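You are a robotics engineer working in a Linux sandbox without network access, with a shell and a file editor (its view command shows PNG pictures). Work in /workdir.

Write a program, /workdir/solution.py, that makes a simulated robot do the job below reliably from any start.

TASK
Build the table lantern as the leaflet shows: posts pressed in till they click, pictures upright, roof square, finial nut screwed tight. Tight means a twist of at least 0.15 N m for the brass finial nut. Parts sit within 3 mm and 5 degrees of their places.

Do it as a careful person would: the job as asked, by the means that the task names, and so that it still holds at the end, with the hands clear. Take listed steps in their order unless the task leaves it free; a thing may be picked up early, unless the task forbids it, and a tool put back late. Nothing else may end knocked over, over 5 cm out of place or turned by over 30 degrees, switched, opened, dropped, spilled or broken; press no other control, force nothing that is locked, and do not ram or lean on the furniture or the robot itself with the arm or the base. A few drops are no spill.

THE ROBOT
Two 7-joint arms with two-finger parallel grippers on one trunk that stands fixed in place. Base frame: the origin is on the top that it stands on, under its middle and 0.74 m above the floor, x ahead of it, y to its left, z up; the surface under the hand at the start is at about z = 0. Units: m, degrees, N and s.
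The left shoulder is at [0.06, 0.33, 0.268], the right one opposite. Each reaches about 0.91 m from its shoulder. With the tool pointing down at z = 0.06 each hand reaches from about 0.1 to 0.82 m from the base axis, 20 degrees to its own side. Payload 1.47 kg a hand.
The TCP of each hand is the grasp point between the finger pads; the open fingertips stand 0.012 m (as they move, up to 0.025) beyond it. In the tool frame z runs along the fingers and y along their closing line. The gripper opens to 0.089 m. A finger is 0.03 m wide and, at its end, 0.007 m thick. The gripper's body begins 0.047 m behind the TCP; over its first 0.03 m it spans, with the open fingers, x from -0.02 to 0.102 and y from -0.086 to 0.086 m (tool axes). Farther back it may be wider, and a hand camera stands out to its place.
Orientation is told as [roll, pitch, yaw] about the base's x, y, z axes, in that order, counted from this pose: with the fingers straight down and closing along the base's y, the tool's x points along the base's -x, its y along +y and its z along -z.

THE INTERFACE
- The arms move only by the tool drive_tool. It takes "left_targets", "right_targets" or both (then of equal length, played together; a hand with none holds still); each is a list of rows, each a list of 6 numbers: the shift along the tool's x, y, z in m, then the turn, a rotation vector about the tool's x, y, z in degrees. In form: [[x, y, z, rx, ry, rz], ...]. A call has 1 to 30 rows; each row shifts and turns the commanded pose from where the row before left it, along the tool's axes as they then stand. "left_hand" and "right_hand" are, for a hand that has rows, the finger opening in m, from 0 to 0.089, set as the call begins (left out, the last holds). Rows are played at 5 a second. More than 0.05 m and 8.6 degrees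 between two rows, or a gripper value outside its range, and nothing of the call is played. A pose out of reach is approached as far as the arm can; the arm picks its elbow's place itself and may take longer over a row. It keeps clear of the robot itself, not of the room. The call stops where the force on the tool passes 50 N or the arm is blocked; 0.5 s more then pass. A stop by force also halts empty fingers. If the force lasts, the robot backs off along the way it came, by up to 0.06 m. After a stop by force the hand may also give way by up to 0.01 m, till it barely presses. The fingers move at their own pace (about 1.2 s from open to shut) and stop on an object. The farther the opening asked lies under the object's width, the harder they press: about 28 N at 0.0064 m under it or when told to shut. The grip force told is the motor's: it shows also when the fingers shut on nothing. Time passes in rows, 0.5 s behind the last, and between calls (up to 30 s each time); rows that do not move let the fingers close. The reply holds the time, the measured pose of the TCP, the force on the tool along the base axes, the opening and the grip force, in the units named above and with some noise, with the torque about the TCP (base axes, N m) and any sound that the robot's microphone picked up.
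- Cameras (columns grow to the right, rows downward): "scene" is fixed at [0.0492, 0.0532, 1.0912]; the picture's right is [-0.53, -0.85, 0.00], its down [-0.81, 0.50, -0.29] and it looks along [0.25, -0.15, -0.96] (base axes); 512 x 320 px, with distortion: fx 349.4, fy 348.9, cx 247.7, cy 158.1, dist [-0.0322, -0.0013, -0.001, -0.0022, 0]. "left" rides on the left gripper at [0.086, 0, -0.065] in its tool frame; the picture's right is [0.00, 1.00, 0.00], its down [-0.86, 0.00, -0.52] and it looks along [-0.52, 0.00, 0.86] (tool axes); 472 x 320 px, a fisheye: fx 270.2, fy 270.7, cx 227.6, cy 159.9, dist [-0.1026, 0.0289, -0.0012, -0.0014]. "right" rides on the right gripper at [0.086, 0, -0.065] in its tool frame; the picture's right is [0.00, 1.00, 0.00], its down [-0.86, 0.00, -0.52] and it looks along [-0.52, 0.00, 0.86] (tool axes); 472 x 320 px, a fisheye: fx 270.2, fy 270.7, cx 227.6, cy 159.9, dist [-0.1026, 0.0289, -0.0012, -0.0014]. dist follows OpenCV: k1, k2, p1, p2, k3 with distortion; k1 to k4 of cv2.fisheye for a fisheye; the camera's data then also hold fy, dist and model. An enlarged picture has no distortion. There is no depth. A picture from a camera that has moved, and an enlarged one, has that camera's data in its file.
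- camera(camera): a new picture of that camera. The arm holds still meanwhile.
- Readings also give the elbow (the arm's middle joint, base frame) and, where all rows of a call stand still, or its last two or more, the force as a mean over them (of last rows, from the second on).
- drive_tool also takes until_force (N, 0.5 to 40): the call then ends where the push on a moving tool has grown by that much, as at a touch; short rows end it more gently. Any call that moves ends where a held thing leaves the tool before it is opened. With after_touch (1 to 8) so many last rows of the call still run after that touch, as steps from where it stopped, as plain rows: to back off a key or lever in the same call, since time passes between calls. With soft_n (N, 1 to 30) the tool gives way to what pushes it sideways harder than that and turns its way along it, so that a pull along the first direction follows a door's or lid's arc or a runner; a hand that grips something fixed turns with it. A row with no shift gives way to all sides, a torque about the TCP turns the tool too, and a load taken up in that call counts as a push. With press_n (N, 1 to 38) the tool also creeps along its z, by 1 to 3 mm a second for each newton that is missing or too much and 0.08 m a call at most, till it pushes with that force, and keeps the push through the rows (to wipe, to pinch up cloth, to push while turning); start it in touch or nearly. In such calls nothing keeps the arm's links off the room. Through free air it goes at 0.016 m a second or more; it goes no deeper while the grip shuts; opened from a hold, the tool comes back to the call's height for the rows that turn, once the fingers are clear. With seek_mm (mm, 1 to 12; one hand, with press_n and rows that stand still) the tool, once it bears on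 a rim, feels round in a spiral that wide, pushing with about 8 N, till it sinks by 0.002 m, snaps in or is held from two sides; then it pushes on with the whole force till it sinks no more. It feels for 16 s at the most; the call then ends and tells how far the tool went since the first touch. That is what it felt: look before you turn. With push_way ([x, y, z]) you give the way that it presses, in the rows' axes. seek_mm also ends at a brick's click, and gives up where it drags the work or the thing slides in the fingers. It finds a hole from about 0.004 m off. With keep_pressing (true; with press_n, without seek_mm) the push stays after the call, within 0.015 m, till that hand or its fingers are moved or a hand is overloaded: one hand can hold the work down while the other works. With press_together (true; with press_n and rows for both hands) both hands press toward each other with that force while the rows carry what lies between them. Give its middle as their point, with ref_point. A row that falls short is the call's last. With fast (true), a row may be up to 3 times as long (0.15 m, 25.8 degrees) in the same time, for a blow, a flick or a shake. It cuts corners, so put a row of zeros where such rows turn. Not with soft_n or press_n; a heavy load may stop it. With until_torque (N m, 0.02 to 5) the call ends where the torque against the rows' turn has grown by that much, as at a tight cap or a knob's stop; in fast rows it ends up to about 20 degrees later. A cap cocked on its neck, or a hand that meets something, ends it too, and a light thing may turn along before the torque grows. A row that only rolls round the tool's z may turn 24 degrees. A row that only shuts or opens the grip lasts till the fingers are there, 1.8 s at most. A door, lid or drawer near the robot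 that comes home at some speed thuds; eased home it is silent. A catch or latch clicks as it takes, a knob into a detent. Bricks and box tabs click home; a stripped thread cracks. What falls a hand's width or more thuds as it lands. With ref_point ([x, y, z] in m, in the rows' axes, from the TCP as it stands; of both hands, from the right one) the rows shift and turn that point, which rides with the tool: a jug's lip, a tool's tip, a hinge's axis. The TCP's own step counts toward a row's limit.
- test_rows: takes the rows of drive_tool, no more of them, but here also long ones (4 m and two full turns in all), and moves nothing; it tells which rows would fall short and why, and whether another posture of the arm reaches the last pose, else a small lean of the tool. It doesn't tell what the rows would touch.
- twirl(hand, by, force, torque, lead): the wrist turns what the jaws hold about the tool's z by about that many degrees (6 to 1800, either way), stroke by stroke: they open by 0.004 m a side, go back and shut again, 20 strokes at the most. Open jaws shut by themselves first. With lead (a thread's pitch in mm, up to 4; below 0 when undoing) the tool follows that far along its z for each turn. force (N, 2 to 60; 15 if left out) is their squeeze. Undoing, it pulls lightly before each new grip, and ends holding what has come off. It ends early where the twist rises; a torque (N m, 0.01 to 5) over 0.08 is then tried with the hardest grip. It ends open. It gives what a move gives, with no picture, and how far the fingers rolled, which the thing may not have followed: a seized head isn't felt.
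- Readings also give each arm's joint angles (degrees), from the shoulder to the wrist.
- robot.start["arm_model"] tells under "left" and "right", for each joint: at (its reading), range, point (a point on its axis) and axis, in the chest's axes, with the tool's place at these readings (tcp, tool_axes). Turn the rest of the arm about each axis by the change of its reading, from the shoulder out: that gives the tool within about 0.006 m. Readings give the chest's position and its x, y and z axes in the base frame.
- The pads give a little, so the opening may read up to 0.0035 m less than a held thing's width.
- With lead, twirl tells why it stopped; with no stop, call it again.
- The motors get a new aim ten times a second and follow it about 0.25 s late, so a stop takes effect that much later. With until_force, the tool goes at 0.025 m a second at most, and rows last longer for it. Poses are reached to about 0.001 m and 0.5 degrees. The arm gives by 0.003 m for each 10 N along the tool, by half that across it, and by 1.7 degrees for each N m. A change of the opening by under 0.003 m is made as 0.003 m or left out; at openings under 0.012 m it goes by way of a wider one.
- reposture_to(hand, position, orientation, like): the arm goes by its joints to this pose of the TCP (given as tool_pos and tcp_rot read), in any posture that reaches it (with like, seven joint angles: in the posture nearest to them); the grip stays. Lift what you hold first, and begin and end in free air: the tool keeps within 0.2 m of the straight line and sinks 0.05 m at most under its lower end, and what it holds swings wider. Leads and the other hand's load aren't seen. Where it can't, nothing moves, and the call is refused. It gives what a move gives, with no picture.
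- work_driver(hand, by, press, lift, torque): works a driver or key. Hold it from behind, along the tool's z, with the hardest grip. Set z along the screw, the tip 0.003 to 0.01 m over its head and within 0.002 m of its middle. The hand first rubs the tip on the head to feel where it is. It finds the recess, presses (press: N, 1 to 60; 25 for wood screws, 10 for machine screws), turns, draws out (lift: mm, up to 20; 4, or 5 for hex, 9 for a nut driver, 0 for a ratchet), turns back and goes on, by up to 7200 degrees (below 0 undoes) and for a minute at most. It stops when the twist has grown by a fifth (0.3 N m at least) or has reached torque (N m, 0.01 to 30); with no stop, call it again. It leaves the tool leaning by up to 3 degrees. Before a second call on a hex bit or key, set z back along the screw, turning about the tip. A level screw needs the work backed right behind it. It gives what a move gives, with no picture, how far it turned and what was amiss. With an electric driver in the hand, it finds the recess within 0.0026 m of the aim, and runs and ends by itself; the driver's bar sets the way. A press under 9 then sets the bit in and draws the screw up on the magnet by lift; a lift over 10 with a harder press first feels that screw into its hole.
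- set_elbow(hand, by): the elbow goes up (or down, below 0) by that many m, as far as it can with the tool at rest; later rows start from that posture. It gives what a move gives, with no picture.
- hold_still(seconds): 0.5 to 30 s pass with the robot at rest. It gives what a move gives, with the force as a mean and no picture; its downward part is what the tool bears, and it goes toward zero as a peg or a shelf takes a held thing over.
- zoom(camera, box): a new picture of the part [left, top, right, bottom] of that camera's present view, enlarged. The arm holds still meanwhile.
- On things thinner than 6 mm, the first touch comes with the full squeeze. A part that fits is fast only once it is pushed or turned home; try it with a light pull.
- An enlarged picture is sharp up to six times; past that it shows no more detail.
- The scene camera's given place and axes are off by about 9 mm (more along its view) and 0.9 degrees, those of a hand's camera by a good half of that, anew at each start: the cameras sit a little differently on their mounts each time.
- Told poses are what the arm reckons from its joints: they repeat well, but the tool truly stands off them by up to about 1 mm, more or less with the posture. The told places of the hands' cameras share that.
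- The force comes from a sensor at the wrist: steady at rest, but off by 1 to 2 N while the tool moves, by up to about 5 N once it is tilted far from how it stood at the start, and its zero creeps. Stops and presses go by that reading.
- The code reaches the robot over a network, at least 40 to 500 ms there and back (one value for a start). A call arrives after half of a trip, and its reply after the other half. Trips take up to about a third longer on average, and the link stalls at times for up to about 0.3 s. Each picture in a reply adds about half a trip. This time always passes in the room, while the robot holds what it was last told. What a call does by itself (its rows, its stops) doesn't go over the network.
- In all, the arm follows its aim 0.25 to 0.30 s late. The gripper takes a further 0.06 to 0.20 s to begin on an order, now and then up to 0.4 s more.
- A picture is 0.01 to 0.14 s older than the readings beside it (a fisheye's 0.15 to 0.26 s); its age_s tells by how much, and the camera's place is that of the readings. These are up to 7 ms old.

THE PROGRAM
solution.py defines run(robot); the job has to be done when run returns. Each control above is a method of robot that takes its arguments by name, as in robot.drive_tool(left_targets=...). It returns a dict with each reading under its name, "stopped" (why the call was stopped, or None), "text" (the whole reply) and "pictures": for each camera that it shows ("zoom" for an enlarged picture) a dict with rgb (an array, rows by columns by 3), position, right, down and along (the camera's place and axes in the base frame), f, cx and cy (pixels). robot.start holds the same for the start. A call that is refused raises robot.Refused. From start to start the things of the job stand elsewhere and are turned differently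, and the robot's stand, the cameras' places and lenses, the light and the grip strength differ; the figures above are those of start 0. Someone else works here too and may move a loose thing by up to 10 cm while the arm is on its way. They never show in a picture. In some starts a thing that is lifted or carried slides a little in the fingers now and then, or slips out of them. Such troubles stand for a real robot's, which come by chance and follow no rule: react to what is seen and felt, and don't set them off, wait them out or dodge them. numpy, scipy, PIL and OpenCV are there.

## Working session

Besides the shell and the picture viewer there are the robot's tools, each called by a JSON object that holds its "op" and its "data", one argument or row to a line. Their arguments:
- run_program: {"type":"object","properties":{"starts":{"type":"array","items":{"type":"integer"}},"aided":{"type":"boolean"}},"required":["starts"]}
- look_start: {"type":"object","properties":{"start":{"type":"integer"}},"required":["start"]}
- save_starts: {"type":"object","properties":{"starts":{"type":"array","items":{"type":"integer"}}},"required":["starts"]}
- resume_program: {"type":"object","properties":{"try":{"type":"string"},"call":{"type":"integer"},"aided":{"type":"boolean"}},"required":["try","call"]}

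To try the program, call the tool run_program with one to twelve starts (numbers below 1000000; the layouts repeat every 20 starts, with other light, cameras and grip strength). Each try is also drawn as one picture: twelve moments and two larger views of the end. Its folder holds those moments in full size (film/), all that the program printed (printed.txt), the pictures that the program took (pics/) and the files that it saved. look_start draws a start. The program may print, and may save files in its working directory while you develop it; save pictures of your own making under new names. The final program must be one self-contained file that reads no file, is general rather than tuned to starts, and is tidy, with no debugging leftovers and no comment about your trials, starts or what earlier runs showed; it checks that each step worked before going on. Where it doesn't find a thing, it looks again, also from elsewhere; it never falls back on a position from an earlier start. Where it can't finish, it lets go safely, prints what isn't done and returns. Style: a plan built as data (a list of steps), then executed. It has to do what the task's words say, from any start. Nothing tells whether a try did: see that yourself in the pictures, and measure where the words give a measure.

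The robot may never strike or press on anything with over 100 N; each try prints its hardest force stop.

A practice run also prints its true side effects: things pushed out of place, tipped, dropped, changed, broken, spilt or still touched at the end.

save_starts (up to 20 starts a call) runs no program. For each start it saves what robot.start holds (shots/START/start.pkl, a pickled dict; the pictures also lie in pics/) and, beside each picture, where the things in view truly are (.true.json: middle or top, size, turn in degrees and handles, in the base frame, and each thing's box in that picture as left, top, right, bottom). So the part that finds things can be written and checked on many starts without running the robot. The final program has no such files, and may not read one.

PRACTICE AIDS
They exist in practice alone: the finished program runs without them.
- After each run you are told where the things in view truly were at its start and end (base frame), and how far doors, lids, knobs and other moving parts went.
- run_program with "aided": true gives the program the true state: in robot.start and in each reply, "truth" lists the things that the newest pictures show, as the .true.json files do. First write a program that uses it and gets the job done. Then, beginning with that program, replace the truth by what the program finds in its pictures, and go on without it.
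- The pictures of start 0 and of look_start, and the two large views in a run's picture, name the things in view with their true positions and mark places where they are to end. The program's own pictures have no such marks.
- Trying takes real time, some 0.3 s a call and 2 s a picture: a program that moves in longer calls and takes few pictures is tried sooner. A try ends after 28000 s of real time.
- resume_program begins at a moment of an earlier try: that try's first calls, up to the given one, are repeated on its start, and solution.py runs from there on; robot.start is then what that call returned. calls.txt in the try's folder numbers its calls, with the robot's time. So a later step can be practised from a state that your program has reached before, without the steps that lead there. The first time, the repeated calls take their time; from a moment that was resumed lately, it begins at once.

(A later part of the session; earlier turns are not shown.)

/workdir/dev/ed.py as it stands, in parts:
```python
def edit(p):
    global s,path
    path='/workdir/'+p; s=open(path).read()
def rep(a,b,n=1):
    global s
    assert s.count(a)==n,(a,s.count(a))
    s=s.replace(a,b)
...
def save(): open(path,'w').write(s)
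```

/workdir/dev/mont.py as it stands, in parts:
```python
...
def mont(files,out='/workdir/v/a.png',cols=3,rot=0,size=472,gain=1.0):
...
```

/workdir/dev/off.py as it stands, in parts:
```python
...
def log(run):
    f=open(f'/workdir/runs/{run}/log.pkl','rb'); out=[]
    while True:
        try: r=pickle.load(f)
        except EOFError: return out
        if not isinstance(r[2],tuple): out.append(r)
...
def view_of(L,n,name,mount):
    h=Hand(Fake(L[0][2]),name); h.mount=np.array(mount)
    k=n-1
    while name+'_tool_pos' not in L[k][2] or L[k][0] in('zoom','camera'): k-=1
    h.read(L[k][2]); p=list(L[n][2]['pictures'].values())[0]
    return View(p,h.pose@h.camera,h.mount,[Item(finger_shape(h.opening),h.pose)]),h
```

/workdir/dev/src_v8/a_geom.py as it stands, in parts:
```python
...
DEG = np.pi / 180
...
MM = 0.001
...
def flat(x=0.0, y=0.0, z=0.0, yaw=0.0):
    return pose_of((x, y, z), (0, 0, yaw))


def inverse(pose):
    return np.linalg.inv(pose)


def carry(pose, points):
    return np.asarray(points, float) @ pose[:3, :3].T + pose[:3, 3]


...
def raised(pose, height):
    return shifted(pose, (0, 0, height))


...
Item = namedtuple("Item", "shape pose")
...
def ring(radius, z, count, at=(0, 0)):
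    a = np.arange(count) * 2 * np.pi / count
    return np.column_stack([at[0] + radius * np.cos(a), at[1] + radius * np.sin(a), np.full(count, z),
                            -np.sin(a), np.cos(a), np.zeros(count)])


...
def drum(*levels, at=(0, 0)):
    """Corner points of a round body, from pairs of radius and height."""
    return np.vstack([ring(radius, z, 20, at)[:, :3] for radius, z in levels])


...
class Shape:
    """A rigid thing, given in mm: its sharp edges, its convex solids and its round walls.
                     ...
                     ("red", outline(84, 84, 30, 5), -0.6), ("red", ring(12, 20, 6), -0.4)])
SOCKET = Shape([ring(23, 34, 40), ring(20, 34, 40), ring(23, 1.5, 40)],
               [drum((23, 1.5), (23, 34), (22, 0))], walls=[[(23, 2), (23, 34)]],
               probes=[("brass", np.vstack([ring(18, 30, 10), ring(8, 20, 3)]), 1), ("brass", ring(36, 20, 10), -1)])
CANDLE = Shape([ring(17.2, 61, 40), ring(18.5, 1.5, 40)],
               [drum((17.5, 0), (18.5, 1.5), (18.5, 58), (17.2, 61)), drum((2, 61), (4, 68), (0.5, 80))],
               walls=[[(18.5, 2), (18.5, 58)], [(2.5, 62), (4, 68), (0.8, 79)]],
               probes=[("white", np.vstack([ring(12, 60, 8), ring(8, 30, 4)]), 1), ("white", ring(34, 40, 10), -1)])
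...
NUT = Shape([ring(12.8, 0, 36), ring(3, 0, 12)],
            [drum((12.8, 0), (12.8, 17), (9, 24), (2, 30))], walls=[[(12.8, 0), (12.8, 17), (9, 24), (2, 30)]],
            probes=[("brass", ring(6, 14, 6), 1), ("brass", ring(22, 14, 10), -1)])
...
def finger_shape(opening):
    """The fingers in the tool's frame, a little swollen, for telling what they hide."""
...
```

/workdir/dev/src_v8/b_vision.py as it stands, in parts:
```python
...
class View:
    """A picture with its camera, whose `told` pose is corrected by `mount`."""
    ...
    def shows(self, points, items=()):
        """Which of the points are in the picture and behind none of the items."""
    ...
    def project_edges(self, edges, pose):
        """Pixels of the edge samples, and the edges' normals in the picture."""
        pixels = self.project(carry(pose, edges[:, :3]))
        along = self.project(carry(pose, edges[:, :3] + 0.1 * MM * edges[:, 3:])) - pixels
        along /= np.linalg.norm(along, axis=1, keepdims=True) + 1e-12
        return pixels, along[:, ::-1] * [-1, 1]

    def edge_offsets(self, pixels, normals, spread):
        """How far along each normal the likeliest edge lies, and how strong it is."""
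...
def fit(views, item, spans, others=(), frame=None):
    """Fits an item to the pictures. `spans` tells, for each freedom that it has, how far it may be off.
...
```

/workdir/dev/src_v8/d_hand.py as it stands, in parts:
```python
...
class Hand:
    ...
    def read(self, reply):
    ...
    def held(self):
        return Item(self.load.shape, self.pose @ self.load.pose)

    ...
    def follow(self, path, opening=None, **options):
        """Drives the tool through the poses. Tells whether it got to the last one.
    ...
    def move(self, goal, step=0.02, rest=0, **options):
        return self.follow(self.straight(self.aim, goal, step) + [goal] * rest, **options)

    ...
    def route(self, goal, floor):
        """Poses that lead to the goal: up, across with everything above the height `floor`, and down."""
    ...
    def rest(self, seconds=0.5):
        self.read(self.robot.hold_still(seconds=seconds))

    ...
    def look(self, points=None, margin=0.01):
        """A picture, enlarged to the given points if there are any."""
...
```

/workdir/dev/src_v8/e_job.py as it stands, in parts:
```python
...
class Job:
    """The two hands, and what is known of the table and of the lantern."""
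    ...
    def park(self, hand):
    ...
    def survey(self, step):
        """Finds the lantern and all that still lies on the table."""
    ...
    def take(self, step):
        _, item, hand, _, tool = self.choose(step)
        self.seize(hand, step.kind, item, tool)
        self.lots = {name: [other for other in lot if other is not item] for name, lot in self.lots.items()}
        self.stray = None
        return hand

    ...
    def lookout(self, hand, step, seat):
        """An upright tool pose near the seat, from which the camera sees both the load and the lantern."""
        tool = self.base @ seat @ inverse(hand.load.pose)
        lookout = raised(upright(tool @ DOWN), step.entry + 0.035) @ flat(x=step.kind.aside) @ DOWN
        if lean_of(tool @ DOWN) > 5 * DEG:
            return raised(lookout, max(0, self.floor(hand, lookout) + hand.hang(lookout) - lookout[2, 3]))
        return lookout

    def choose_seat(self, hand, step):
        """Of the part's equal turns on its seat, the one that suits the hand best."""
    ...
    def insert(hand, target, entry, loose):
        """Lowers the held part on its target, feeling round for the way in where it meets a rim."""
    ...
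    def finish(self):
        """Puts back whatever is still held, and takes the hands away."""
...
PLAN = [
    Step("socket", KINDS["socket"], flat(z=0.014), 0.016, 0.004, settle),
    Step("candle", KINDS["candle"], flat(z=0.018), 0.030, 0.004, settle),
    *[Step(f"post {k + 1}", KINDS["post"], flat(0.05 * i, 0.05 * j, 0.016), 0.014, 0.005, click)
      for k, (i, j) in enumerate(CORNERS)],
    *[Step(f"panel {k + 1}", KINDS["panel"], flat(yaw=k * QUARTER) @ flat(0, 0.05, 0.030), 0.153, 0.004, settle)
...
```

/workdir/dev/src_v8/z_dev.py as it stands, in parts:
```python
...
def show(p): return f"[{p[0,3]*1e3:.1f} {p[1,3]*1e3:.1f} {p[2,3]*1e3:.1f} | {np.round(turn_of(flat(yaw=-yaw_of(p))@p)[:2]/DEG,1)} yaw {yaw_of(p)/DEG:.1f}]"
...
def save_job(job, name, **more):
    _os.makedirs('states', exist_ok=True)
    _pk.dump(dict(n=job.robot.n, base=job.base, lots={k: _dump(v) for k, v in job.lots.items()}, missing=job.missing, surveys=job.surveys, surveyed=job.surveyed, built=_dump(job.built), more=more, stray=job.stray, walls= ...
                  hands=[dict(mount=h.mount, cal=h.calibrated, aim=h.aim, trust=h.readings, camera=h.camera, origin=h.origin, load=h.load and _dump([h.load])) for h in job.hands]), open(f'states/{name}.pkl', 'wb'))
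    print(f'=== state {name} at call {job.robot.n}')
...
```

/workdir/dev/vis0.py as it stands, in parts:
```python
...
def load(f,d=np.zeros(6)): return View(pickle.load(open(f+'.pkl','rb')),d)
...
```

```bash
cd /workdir; cat dev/mont.py; python3 dev/mont.py runs/033_start200/fits 107.jpg 141.jpg 148.jpg; grep -hE "fit [0-9]+ (CANDLE|SOCKET|POST|PANEL|FRAME|ROOF|NUT) " runs/0{28,29,32,33}_*/dev.txt | awk '{print $3, $(NF-2)}' | python3 -c "
import sys,collections,numpy as np
d=collections.defaultdict(list)
for l in sys.stdin:
    a,b=l.split(); d[a].append(float(b))
for k,v in d.items(): print(k,len(v),np.round(np.percentile(v,[0,2,5,10,50]),2), sorted(v)[:8])"
```

```text
import sys
from PIL import Image, ImageDraw
def mont(files,out='/workdir/v/a.png',cols=3,rot=0,size=472,gain=1.0):
    import numpy as np
    rows=(len(files)+cols-1)//cols
    W=Image.new('RGB',(size*cols,size*rows))
    for i,f in enumerate(files):
        im=Image.open(f).convert('RGB') if isinstance(f,str) else Image.fromarray(f)
        if rot: im=im.rotate(rot)
        if gain!=1: im=Image.fromarray((255*(np.asarray(im)/255.)**(1/gain)).astype('uint8'))
        s=size/max(im.size)
        if s!=1: im=im.resize((int(im.size[0]*s),int(im.size[1]*s)),Image.LANCZOS)
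        if isinstance(f,str): ImageDraw.Draw(im).text((2,2),f.split('/')[-1],fill=(0,255,255))
        W.paste(im,(size*(i%cols),size*(i//cols)))
    W.save(out)
if __name__=='__main__':
    import argparse
    a=argparse.ArgumentParser(); a.add_argument('d'); a.add_argument('n',nargs='+'); a.add_argument('-o',default='a'); a.add_argument('-c',type=int,default=3); a.add_argument('-r',type=int,default=0); a.add_argument('-s',type=int,default=472); a.add_argument('-g',type=float,default=1)
    a=a.parse_args()
    mont([f'{a.d}/{n}'+('' if "." in n else '.png') for n in a.n],f'/workdir/v/{a.o}.png',a.c,a.r,a.s,a.g)
SOCKET 71 [0.39 0.46 0.52 0.58 0.77] [0.39, 0.44, 0.5, 0.51, 0.54, 0.56, 0.58, 0.58]
CANDLE 66 [0.41 0.53 0.59 0.62 0.7 ] [0.41, 0.53, 0.53, 0.59, 0.6, 0.6, 0.6, 0.63]
POST 261 [0.57 0.6  0.67 0.7  0.8 ] [0.57, 0.57, 0.58, 0.59, 0.6, 0.6, 0.61, 0.63]
PANEL 252 [0.41 0.79 0.84 0.87 0.96] [0.41, 0.62, 0.76, 0.78, 0.79, 0.79, 0.8, 0.81]
FRAME 67 [0.25 0.72 0.88 0.91 0.94] [0.25, 0.71, 0.74, 0.88, 0.89, 0.89, 0.9, 0.91]
ROOF 95 [0.78 0.8  0.81 0.83 0.93] [0.78, 0.78, 0.8, 0.8, 0.8, 0.81, 0.81, 0.83]
NUT 69 [0.62 0.67 0.76 0.79 0.89] [0.62, 0.63, 0.74, 0.75, 0.78, 0.78, 0.79, 0.79]
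```

View /workdir/v/a.png

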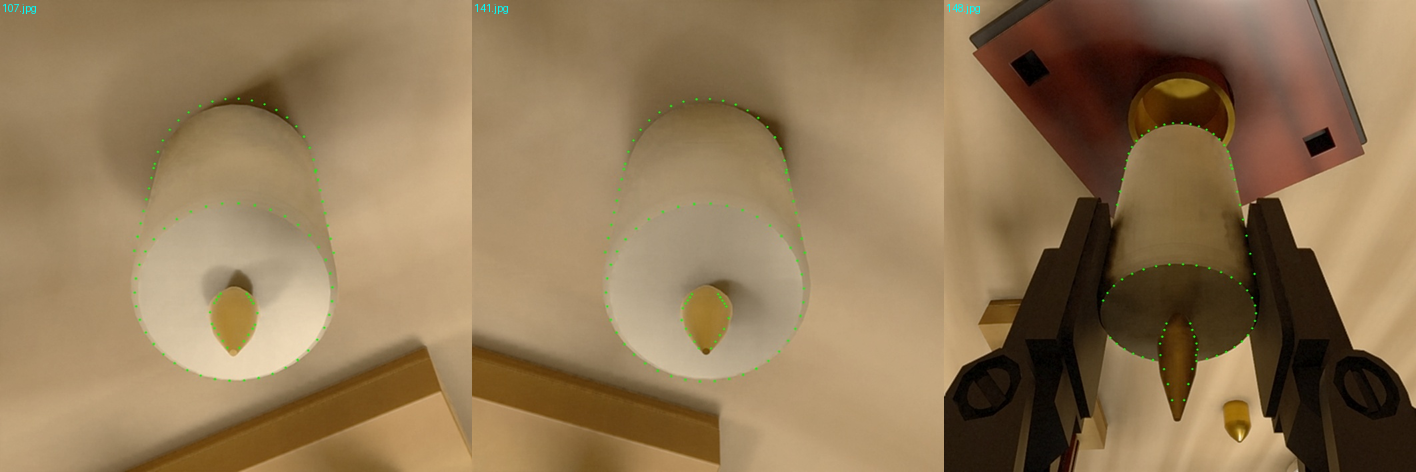

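```bash
cd /workdir; cat dev/off.py; cat dev/ed.py; cat dev/truth.py | head -40; grep -HE "fit [0-9]+ SOCKET " runs/0{28,29,32,33}_*/dev.txt | awk '$(NF-2)<0.6' | cut -c1-160
```

```text
"""offline helpers: load the current source and logs"""
import glob,pickle,sys,json,os
sys.path.insert(0,'/workdir/dev')
exec(''.join(open(p).read() for p in sorted(glob.glob('/workdir/dev/src/[a-y]_*.py'))))
from mont import mont
def overlay(view, item, others=(), col=(0, 255, 0), im=None, k=1.5):
    if im is None: im = cv2.resize((255 * (view.rgb / 255.) ** 0.7).astype('uint8'), None, fx=k, fy=k, interpolation=cv2.INTER_CUBIC)
    e = view.visible_edges(item, others)
    for u in view.project(carry(item.pose, e[:, :3])):
        cv2.circle(im, tuple(int(round((c * k + (k-1)/2) * 16)) for c in u), 18, col, -1, cv2.LINE_AA, 4)
    return im
def show(p): return f"[{p[0,3]*1e3:.1f} {p[1,3]*1e3:.1f} {p[2,3]*1e3:.1f} | {np.round(turn_of(flat(yaw=-yaw_of(p))@p)[:2]/DEG,2)} yaw {yaw_of(p)/DEG:.2f}]"
def log(run):
    f=open(f'/workdir/runs/{run}/log.pkl','rb'); out=[]
    while True:
        try: r=pickle.load(f)
        except EOFError: return out
        if not isinstance(r[2],tuple): out.append(r)
class Fake:
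    def __init__(s,start): s.start=start
def view_of(L,n,name,mount):
    h=Hand(Fake(L[0][2]),name); h.mount=np.array(mount)
    k=n-1
    while name+'_tool_pos' not in L[k][2] or L[k][0] in('zoom','camera'): k-=1
    h.read(L[k][2]); p=list(L[n][2]['pictures'].values())[0]
    return View(p,h.pose@h.camera,h.mount,[Item(finger_shape(h.opening),h.pose)]),h
def edit(p):
    global s,path
    path='/workdir/'+p; s=open(path).read()
def rep(a,b,n=1):
    global s
    assert s.count(a)==n,(a,s.count(a))
    s=s.replace(a,b)
def between(a,b,new):
    global s
    i=s.index(a); j=s.index(b,i); s=s[:i]+new+s[j:]
def save(): open(path,'w').write(s)
NAMES={'lantern base':BASE,'brass candle socket':SOCKET,'battery candle':CANDLE,'lantern post':POST,'painted panel':PANEL,'lantern top frame':FRAME,'lantern roof':ROOF,'brass finial nut':NUT,'post holder':POST_HOLDER,'panel holder':PANEL_HOLDER,'leaflet':LEAFLET}
import json,glob
def truth_items(start=0):
    out={}
    for f in glob.glob(f'/workdir/shots/{start%20}/pics/*.true.json'):
      for t in json.load(open(f))['things']:
        out[t['name'],tuple(t['centre'])]=Item(NAMES[t['name']],flat(*t['centre'][:2],t['foot_top_z'][0],(t['yaw']+90*(t['name']=='leaflet'))*DEG))
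    return list(out.values())
runs/028_start72/dev.txt:    fit 57 SOCKET [101.7 -14.8 0.0 | [0. 0.] yaw 0.0] d=[-0.5 -1.   0. ] [0. 0. 0.] score 0.44 n 115
runs/029_start63/dev.txt:    fit 68 SOCKET [285.1 -17.8 14.0 | [0. 0.] yaw -24.3] d=[ 1.   0.2 -0. ] [0. 0. 0.] score 0.58 n 90
runs/032_start74/dev.txt:    fit 70 SOCKET [451.4 -6.1 14.0 | [0. 0.] yaw -16.8] d=[ 0.  -1.1  0. ] [0. 0. 0.] score 0.59 n 90
runs/032_start84/dev.txt:    fit 73 SOCKET [221.4 -142.1 14.0 | [0. 0.] yaw 26.5] d=[-0.1 -0.  -0. ] [0. 0. 0.] score 0.58 n 90
runs/032_start88/dev.txt:    fit 68 SOCKET [324.0 -196.3 14.0 | [0. 0.] yaw -59.4] d=[ 0.9 -0.7  0. ] [0. 0. 0.] score 0.56 n 90
runs/032_start92/dev.txt:    fit 59 SOCKET [101.9 -15.0 0.0 | [0. 0.] yaw 0.0] d=[ 0.3 -1.4  0. ] [0. 0. 0.] score 0.39 n 114
runs/032_start92/dev.txt:    fit 90 SOCKET [101.6 -14.4 0.0 | [0. 0.] yaw 0.0] d=[-0.3 -0.6  0. ] [0. 0. 0.] score 0.54 n 115
runs/032_start92/dev.txt:    fit 104 SOCKET [272.1 -189.1 14.0 | [0. 0.] yaw -51.5] d=[ 0.4 -0.1  0. ] [ 0.  0. -0.] score 0.50 n 90
runs/033_start202/dev.txt:    fit 69 SOCKET [344.1 -59.5 14.0 | [0. 0.] yaw 19.8] d=[ 0.9 -0.3  0. ] [0. 0. 0.] score 0.51 n 90
```

```bash
cd /workdir; cat > dev/t24.py <<'E'
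"""collect close looks of socket/candle/post/nut with their fitted poses"""
exec(open('/workdir/dev/off.py').read())
import re
out=[]
for d in sorted(glob.glob('/workdir/runs/0[23][2389]_*')):
    run=d.split('/')[-1]
    if run[:3] not in ('028','029','032','033'): continue
    t=open(d+'/dev.txt').read(); L=log(run); mounts={}
    for m in re.finditer(r'CAL (\w+) \[([^\]]*)\] \[([^\]]*)\]',t):
        mounts[m[1]]=np.r_[np.array(m[2].split(),float)*1e-3,np.array(m[3].split(),float)*DEG]
    for m in re.finditer(r'fit (\d+) (SOCKET|CANDLE|NUT) \[(\S+) (\S+) (\S+) \|.*score (\S+)',t):
        n=int(m[1]); h=L[n][1]['camera']; v,hand=view_of(L,n,h,mounts[h])
        p=list(L[n][2]['pictures'].values())[0]
        out.append((run,n,m[2],flat(*(float(m[k])*1e-3 for k in (3,4,5))),float(m[6]),p,v.told,mounts[h],hand.opening,hand.pose))
pickle.dump(out,open('/workdir/dev/close.pkl','wb')); print(len(out))
E
python3 dev/t24.py; python3 - <<'E'
import sys; sys.path.insert(0,'/workdir/dev')
from mont import mont
mont(['/workdir/runs/'+f+'.jpg' for f in ['028_start72/fits/57','032_start92/fits/59','032_start92/fits/104','033_start202/fits/69','032_start88/fits/68','033_start200/fits/53']],size=400)
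E
```

```text
206
```

View /workdir/v/a.png

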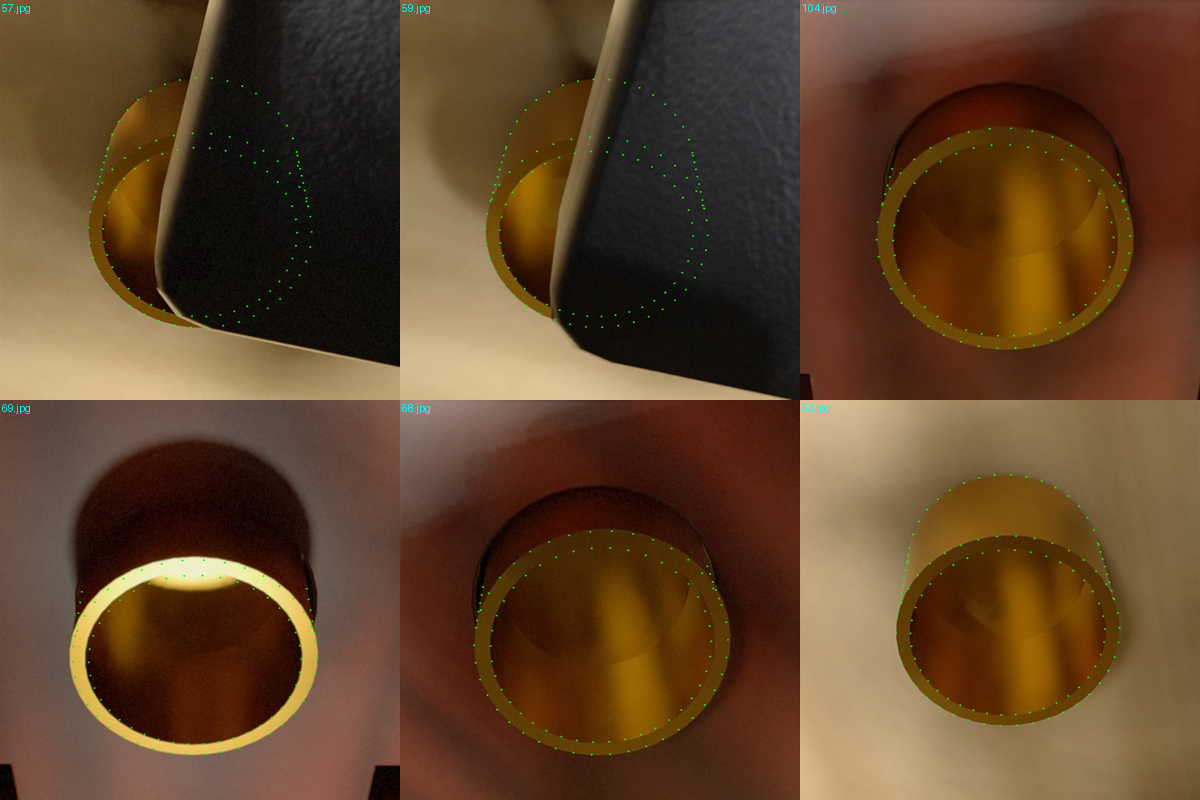

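```bash
cd /workdir; cat > dev/t25.py <<'E'
exec(open('/workdir/dev/off.py').read())
D=pickle.load(open('/workdir/dev/close.pkl','rb'))
def views(name):
    return [(View(p,told,m,[Item(finger_shape(o),hp)]),pose,run,n) for run,n,k,pose,sc,p,told,m,o,hp in D if k==name and pose[2,3]<.001]
def ringoff(V,shape,r,z):
    """mean radial offset in mm of an edge ring, by bearing relative to the camera (near, side, far)"""
    rows=[]
    for v,pose,run,n in V:
        f=fit([v],Item(shape,pose),{X:2*MM,Y:2*MM,Z:2*MM}); pose=f.pose
        e=ring(r,z,72)*[MM,MM,MM,1,1,1]; e=e[v.shows(carry(pose,e[:,:3]),[Item(shape,pose)])]
        px,nm=v.project_edges(e,pose); off,st=v.edge_offsets(px,nm,6)
        out=e.copy(); out[:,:2]*=(r+.1)/r; gain=((v.project_edges(out,pose)[0]-px)*nm).sum(1)/.1
        eye=carry(inverse(pose),v.eye); c=e[:,:2]@eye[:2]/np.hypot(*eye[:2])/(r*MM)
        rows+=[(ci,o/g,s) for ci,o,g,s in zip(c,off,gain,st)]
    R=np.array(rows)
    for lo,hi in((.6,1),(.2,.6),(-.2,.2),(-.6,-.2),(-1,-.6)):
        k=(R[:,0]>lo)&(R[:,0]<=hi)
        if k.sum()>20: print(f'   c{lo}..{hi}: off {np.median(R[k,1]):.2f} iqr {np.subtract(*np.percentile(R[k,1],[75,25])):.2f} strong {np.mean(R[k,2]>2.5):.2f}',end='')
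    print()
for name,shape,rings in(('CANDLE',CANDLE,[(17.2,61),(18.5,1.5)]),('SOCKET',SOCKET,[(23,34),(20,34),(23,1.5)]),('NUT',NUT,[(12.8,0)])):
    V=views(name); fs=[fit([v],Item(shape,pose),{X:2*MM,Y:2*MM,Z:2*MM}) for v,pose,_,_ in V]
    print(name,len(V),'z',np.round(np.percentile([f.pose[2,3]*1e3 for f in fs],[10,50,90]),2),'score',np.round(np.percentile([f.score for f in fs],[0,10,50]),2))
    for r,z in rings: print(r,z,end=''); ringoff(V,shape,r,z)
E
python3 dev/t25.py
```

```text
CANDLE 34 z [-2.22 -0.91  0.07] score [0.49 0.6  0.69]
17.2 61   c0.6..1: off -0.01 iqr 0.12 strong 0.87   c0.2..0.6: off -0.04 iqr 0.24 strong 0.84   c-0.2..0.2: off 0.59 iqr 1.11 strong 0.98   c-0.6..-0.2: off 0.37 iqr 0.59 strong 0.99   c-1..-0.6: off -0.02 iqr 0.22 strong 1.00
18.5 1.5   c0.6..1: off -0.16 iqr 0.41 strong 0.99   c0.2..0.6: off -0.06 iqr 0.30 strong 0.97   c-0.2..0.2: off 0.18 iqr 0.29 strong 0.96
SOCKET 39 z [-0.1   0.71  1.2 ] score [0.39 0.7  0.86]
23 34   c0.6..1: off 0.03 iqr 0.07 strong 0.94   c0.2..0.6: off -0.01 iqr 0.12 strong 0.95   c-0.2..0.2: off -0.03 iqr 0.08 strong 0.96   c-0.6..-0.2: off -0.04 iqr 0.08 strong 0.97   c-1..-0.6: off -0.02 iqr 0.09 strong 0.98
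20 34   c0.6..1: off 0.25 iqr 0.17 strong 0.76   c0.2..0.6: off 0.21 iqr 0.18 strong 0.95   c-0.2..0.2: off 0.21 iqr 0.17 strong 0.98   c-0.6..-0.2: off 0.19 iqr 0.16 strong 0.97   c-1..-0.6: off 0.21 iqr 0.16 strong 0.95
23 1.5   c0.6..1: off -0.11 iqr 0.27 strong 0.97   c0.2..0.6: off -0.09 iqr 0.22 strong 0.95   c-0.2..0.2: off 0.03 iqr 0.34 strong 0.97
NUT 31 z [-1.57 -0.27  0.96] score [0.65 0.79 0.9 ]
12.8 0   c0.6..1: off -0.01 iqr 0.25 strong 0.99   c0.2..0.6: off -0.06 iqr 0.31 strong 1.00   c-0.2..0.2: off 0.08 iqr 0.29 strong 0.98
```

```bash
cd /workdir; cat > dev/t26.py <<'E'
exec(open('/workdir/dev/off.py').read())
D=pickle.load(open('/workdir/dev/close.pkl','rb'))
def views(name):
    return [(View(p,told,m,[Item(finger_shape(o),hp)]),pose) for run,n,k,pose,sc,p,told,m,o,hp in D if k==name and pose[2,3]<.001]
def candle(rt,zt,rw,zw,rf,zf,fr,fz,tip):
    return Shape([ring(rt,zt,40),ring(rf,zf,40)],[drum((rf-1,0),(rf,zf),(rw,zw),(rt,zt)),drum((2,zt),(fr,fz),(.5,80))],walls=[[(rf,zf+.5),(rw,zw),(rt,zt)],[(2.5,zt+1),(fr,fz),(.8,tip)]])
def socket(ro,ri,zt,zf):
    return Shape([ring(ro,zt,40),ring(ri,zt,40),ring(ro,zf,40)],[drum((ro,zf),(ro,zt),(22,0))],walls=[[(ro,2),(ro,zt)]])
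for name,make,x,st in(('SOCKET',socket,[23,20.2,34,1.5],[.15,.15,.5,.5]),('CANDLE',candle,[17.2,61,18.5,59,18.3,1.5,4.4,68,79],[.25,.7,.25,.7,.25,.7,.3,1,1])):
    V=views(name)[::-1][:26]
    def sc(x): 
        s=make(*x); return np.array([fit([v],Item(s,p),{X:1*MM,Y:1*MM}).score for v,p in V])
    best=sc(x); print(name,best.mean())
    for it in range(3):
        for k in range(len(x)):
            for d in(1,-1):
                y=list(x); y[k]+=d*st[k]; s=sc(y)
                if s.mean()>best.mean()+.002: x,best=y,s; break
        print(np.round(x,2),round(best.mean(),3),np.sort(best)[:4].round(2),flush=True)
E
time python3 dev/t26.py
```

```text
SOCKET 0.8550343164378543
[23.15 20.35 33.5   1.  ] 0.883 [0.39 0.58 0.62 0.85]
[23.15 20.35 33.5   1.  ] 0.883 [0.39 0.58 0.62 0.85]
[23.15 20.35 33.5   1.  ] 0.883 [0.39 0.58 0.62 0.85]
CANDLE 0.6936325578369374
[16.95 61.7  18.5  59.   18.3   1.5   4.4  67.   79.  ] 0.767 [0.52 0.54 0.71 0.71]
[16.95 61.7  18.5  59.   18.3   1.5   4.4  67.   79.  ] 0.767 [0.52 0.54 0.71 0.71]
[16.95 61.7  18.5  59.   18.3   1.5   4.4  67.   79.  ] 0.767 [0.52 0.54 0.71 0.71]
real	0m22.229s
user	0m22.100s
sys	0m0.308s
```

```bash
cd /workdir; python3 - <<'E'
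exec(open('dev/ed.py').read())
edit('dev/src/a_geom.py')
rep('''SOCKET = Shape([ring(23, 34, 40), ring(20, 34, 40), ring(23, 1.5, 40)],
               [drum((23, 1.5), (23, 34), (22, 0))], walls=[[(23, 2), (23, 34)]],''','''SOCKET = Shape([ring(23.1, 34, 40), ring(20.25, 34, 40), ring(23.1, 1, 40)],
               [drum((23.1, 1), (23.1, 34), (22, 0))], walls=[[(23.1, 2), (23.1, 34)]],''')
rep('''CANDLE = Shape([ring(17.2, 61, 40), ring(18.5, 1.5, 40)],
               [drum((17.5, 0), (18.5, 1.5), (18.5, 58), (17.2, 61)), drum((2, 61), (4, 68), (0.5, 80))],
               walls=[[(18.5, 2), (18.5, 58)], [(2.5, 62), (4, 68), (0.8, 79)]],''','''CANDLE = Shape([ring(17, 61.5, 40), ring(18.3, 1.5, 40)],
               [drum((17.3, 0), (18.3, 1.5), (18.5, 59), (17, 61.5)), drum((2, 61.5), (4.4, 67), (0.5, 80))],
               walls=[[(18.3, 2), (18.5, 59), (17, 61.5)], [(2.5, 62.5), (4.4, 67), (0.8, 79)]],''')
save()
E
cat > dev/m14.py <<'E'

import random as _random
def run(robot):
    """drop each panel somewhere on its way; keep pictures"""
    job = Job(robot)
    for hand in job.hands[::-1]: job.park(hand)
    job.survey(PLAN[0]); rnd = _random.Random(int(job.base[0, 3] * 1e6))
    for k in range(3):
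        step = PLAN[6 + k]; job.tried = []
        try: hand = job.take(step)
        except Trouble as t: print('no take', t); break
        hand.move(raised(hand.aim, 0.03), 0.008)
        seat = job.choose_seat(hand, step); path = job.route(hand, job.lookout(hand, step, seat))
        n = rnd.choice([2, 3, 4, 5, 6, 8, 10, 12])
        hand.follow(path[:n]); pose = hand.held().pose
        hand.follow(path[n:n + 2], .024); hand.load = None; hand.rest(1.5)
        job.park(hand); views = []
        for tw in (60, 140, 220):
            job.eye(hand, np.array([*pose[:2, 3], .03]), .42, tw); views.append(hand.look())
        print('DROP', k, n, show(pose), [(np.round(t['centre'], 3).tolist(), t['yaw'], t['tilt']) for t in job.robot.last_truth if 'painted' in t['name'] and t['tilt'] > 3])
        save_job(job, f'd{k}', pose=pose)
    job.finish()
E
python3 dev/build.py dev/m14.py; grep -A12 "#168" runs/024_start52/dev.txt | cut -c1-150 | tail -3; grep -E "locate|Stopped|built" runs/024_start52/dev.txt | cut -c1-200
```

```text
built 1646 lines
  #184 316s drive r6  p=[272.0,-582.7,380.8] r=[-0.2,-0.1,163.6] F=[0.1,-0.5,0.4] T=[0.07,0.01,0.0] o=88.8 g=0.1 J=[-42,-28,-6,118,-3,90,-31] 
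  #186 323s drive l27 left_hand=0.089 p=[360.7,37.6,407.2] r=[0.3,20.1,0.9] F=[0.3,0.3,-0.4] T=[-0.04,0.07,0.03] o=88.8 g=0.0 J=[-24,10,69,82,5,109,-1
  #189 326s drive l14 left_hand=0.089 p=[261.3,304.1,408.4] r=[0.0,19.9,78.8] F=[0.3,-0.2,0.7] T=[0.06,0.04,0.0] o=88.8 g=0.1 J=[-54,-49,17,123,28,120
    locate 200 [249.3 -413.6 5.3 | [-2.4  0.4] yaw 104.6] tilt 2 score 0.94 n 272 cpu 11
The lantern is built.
```

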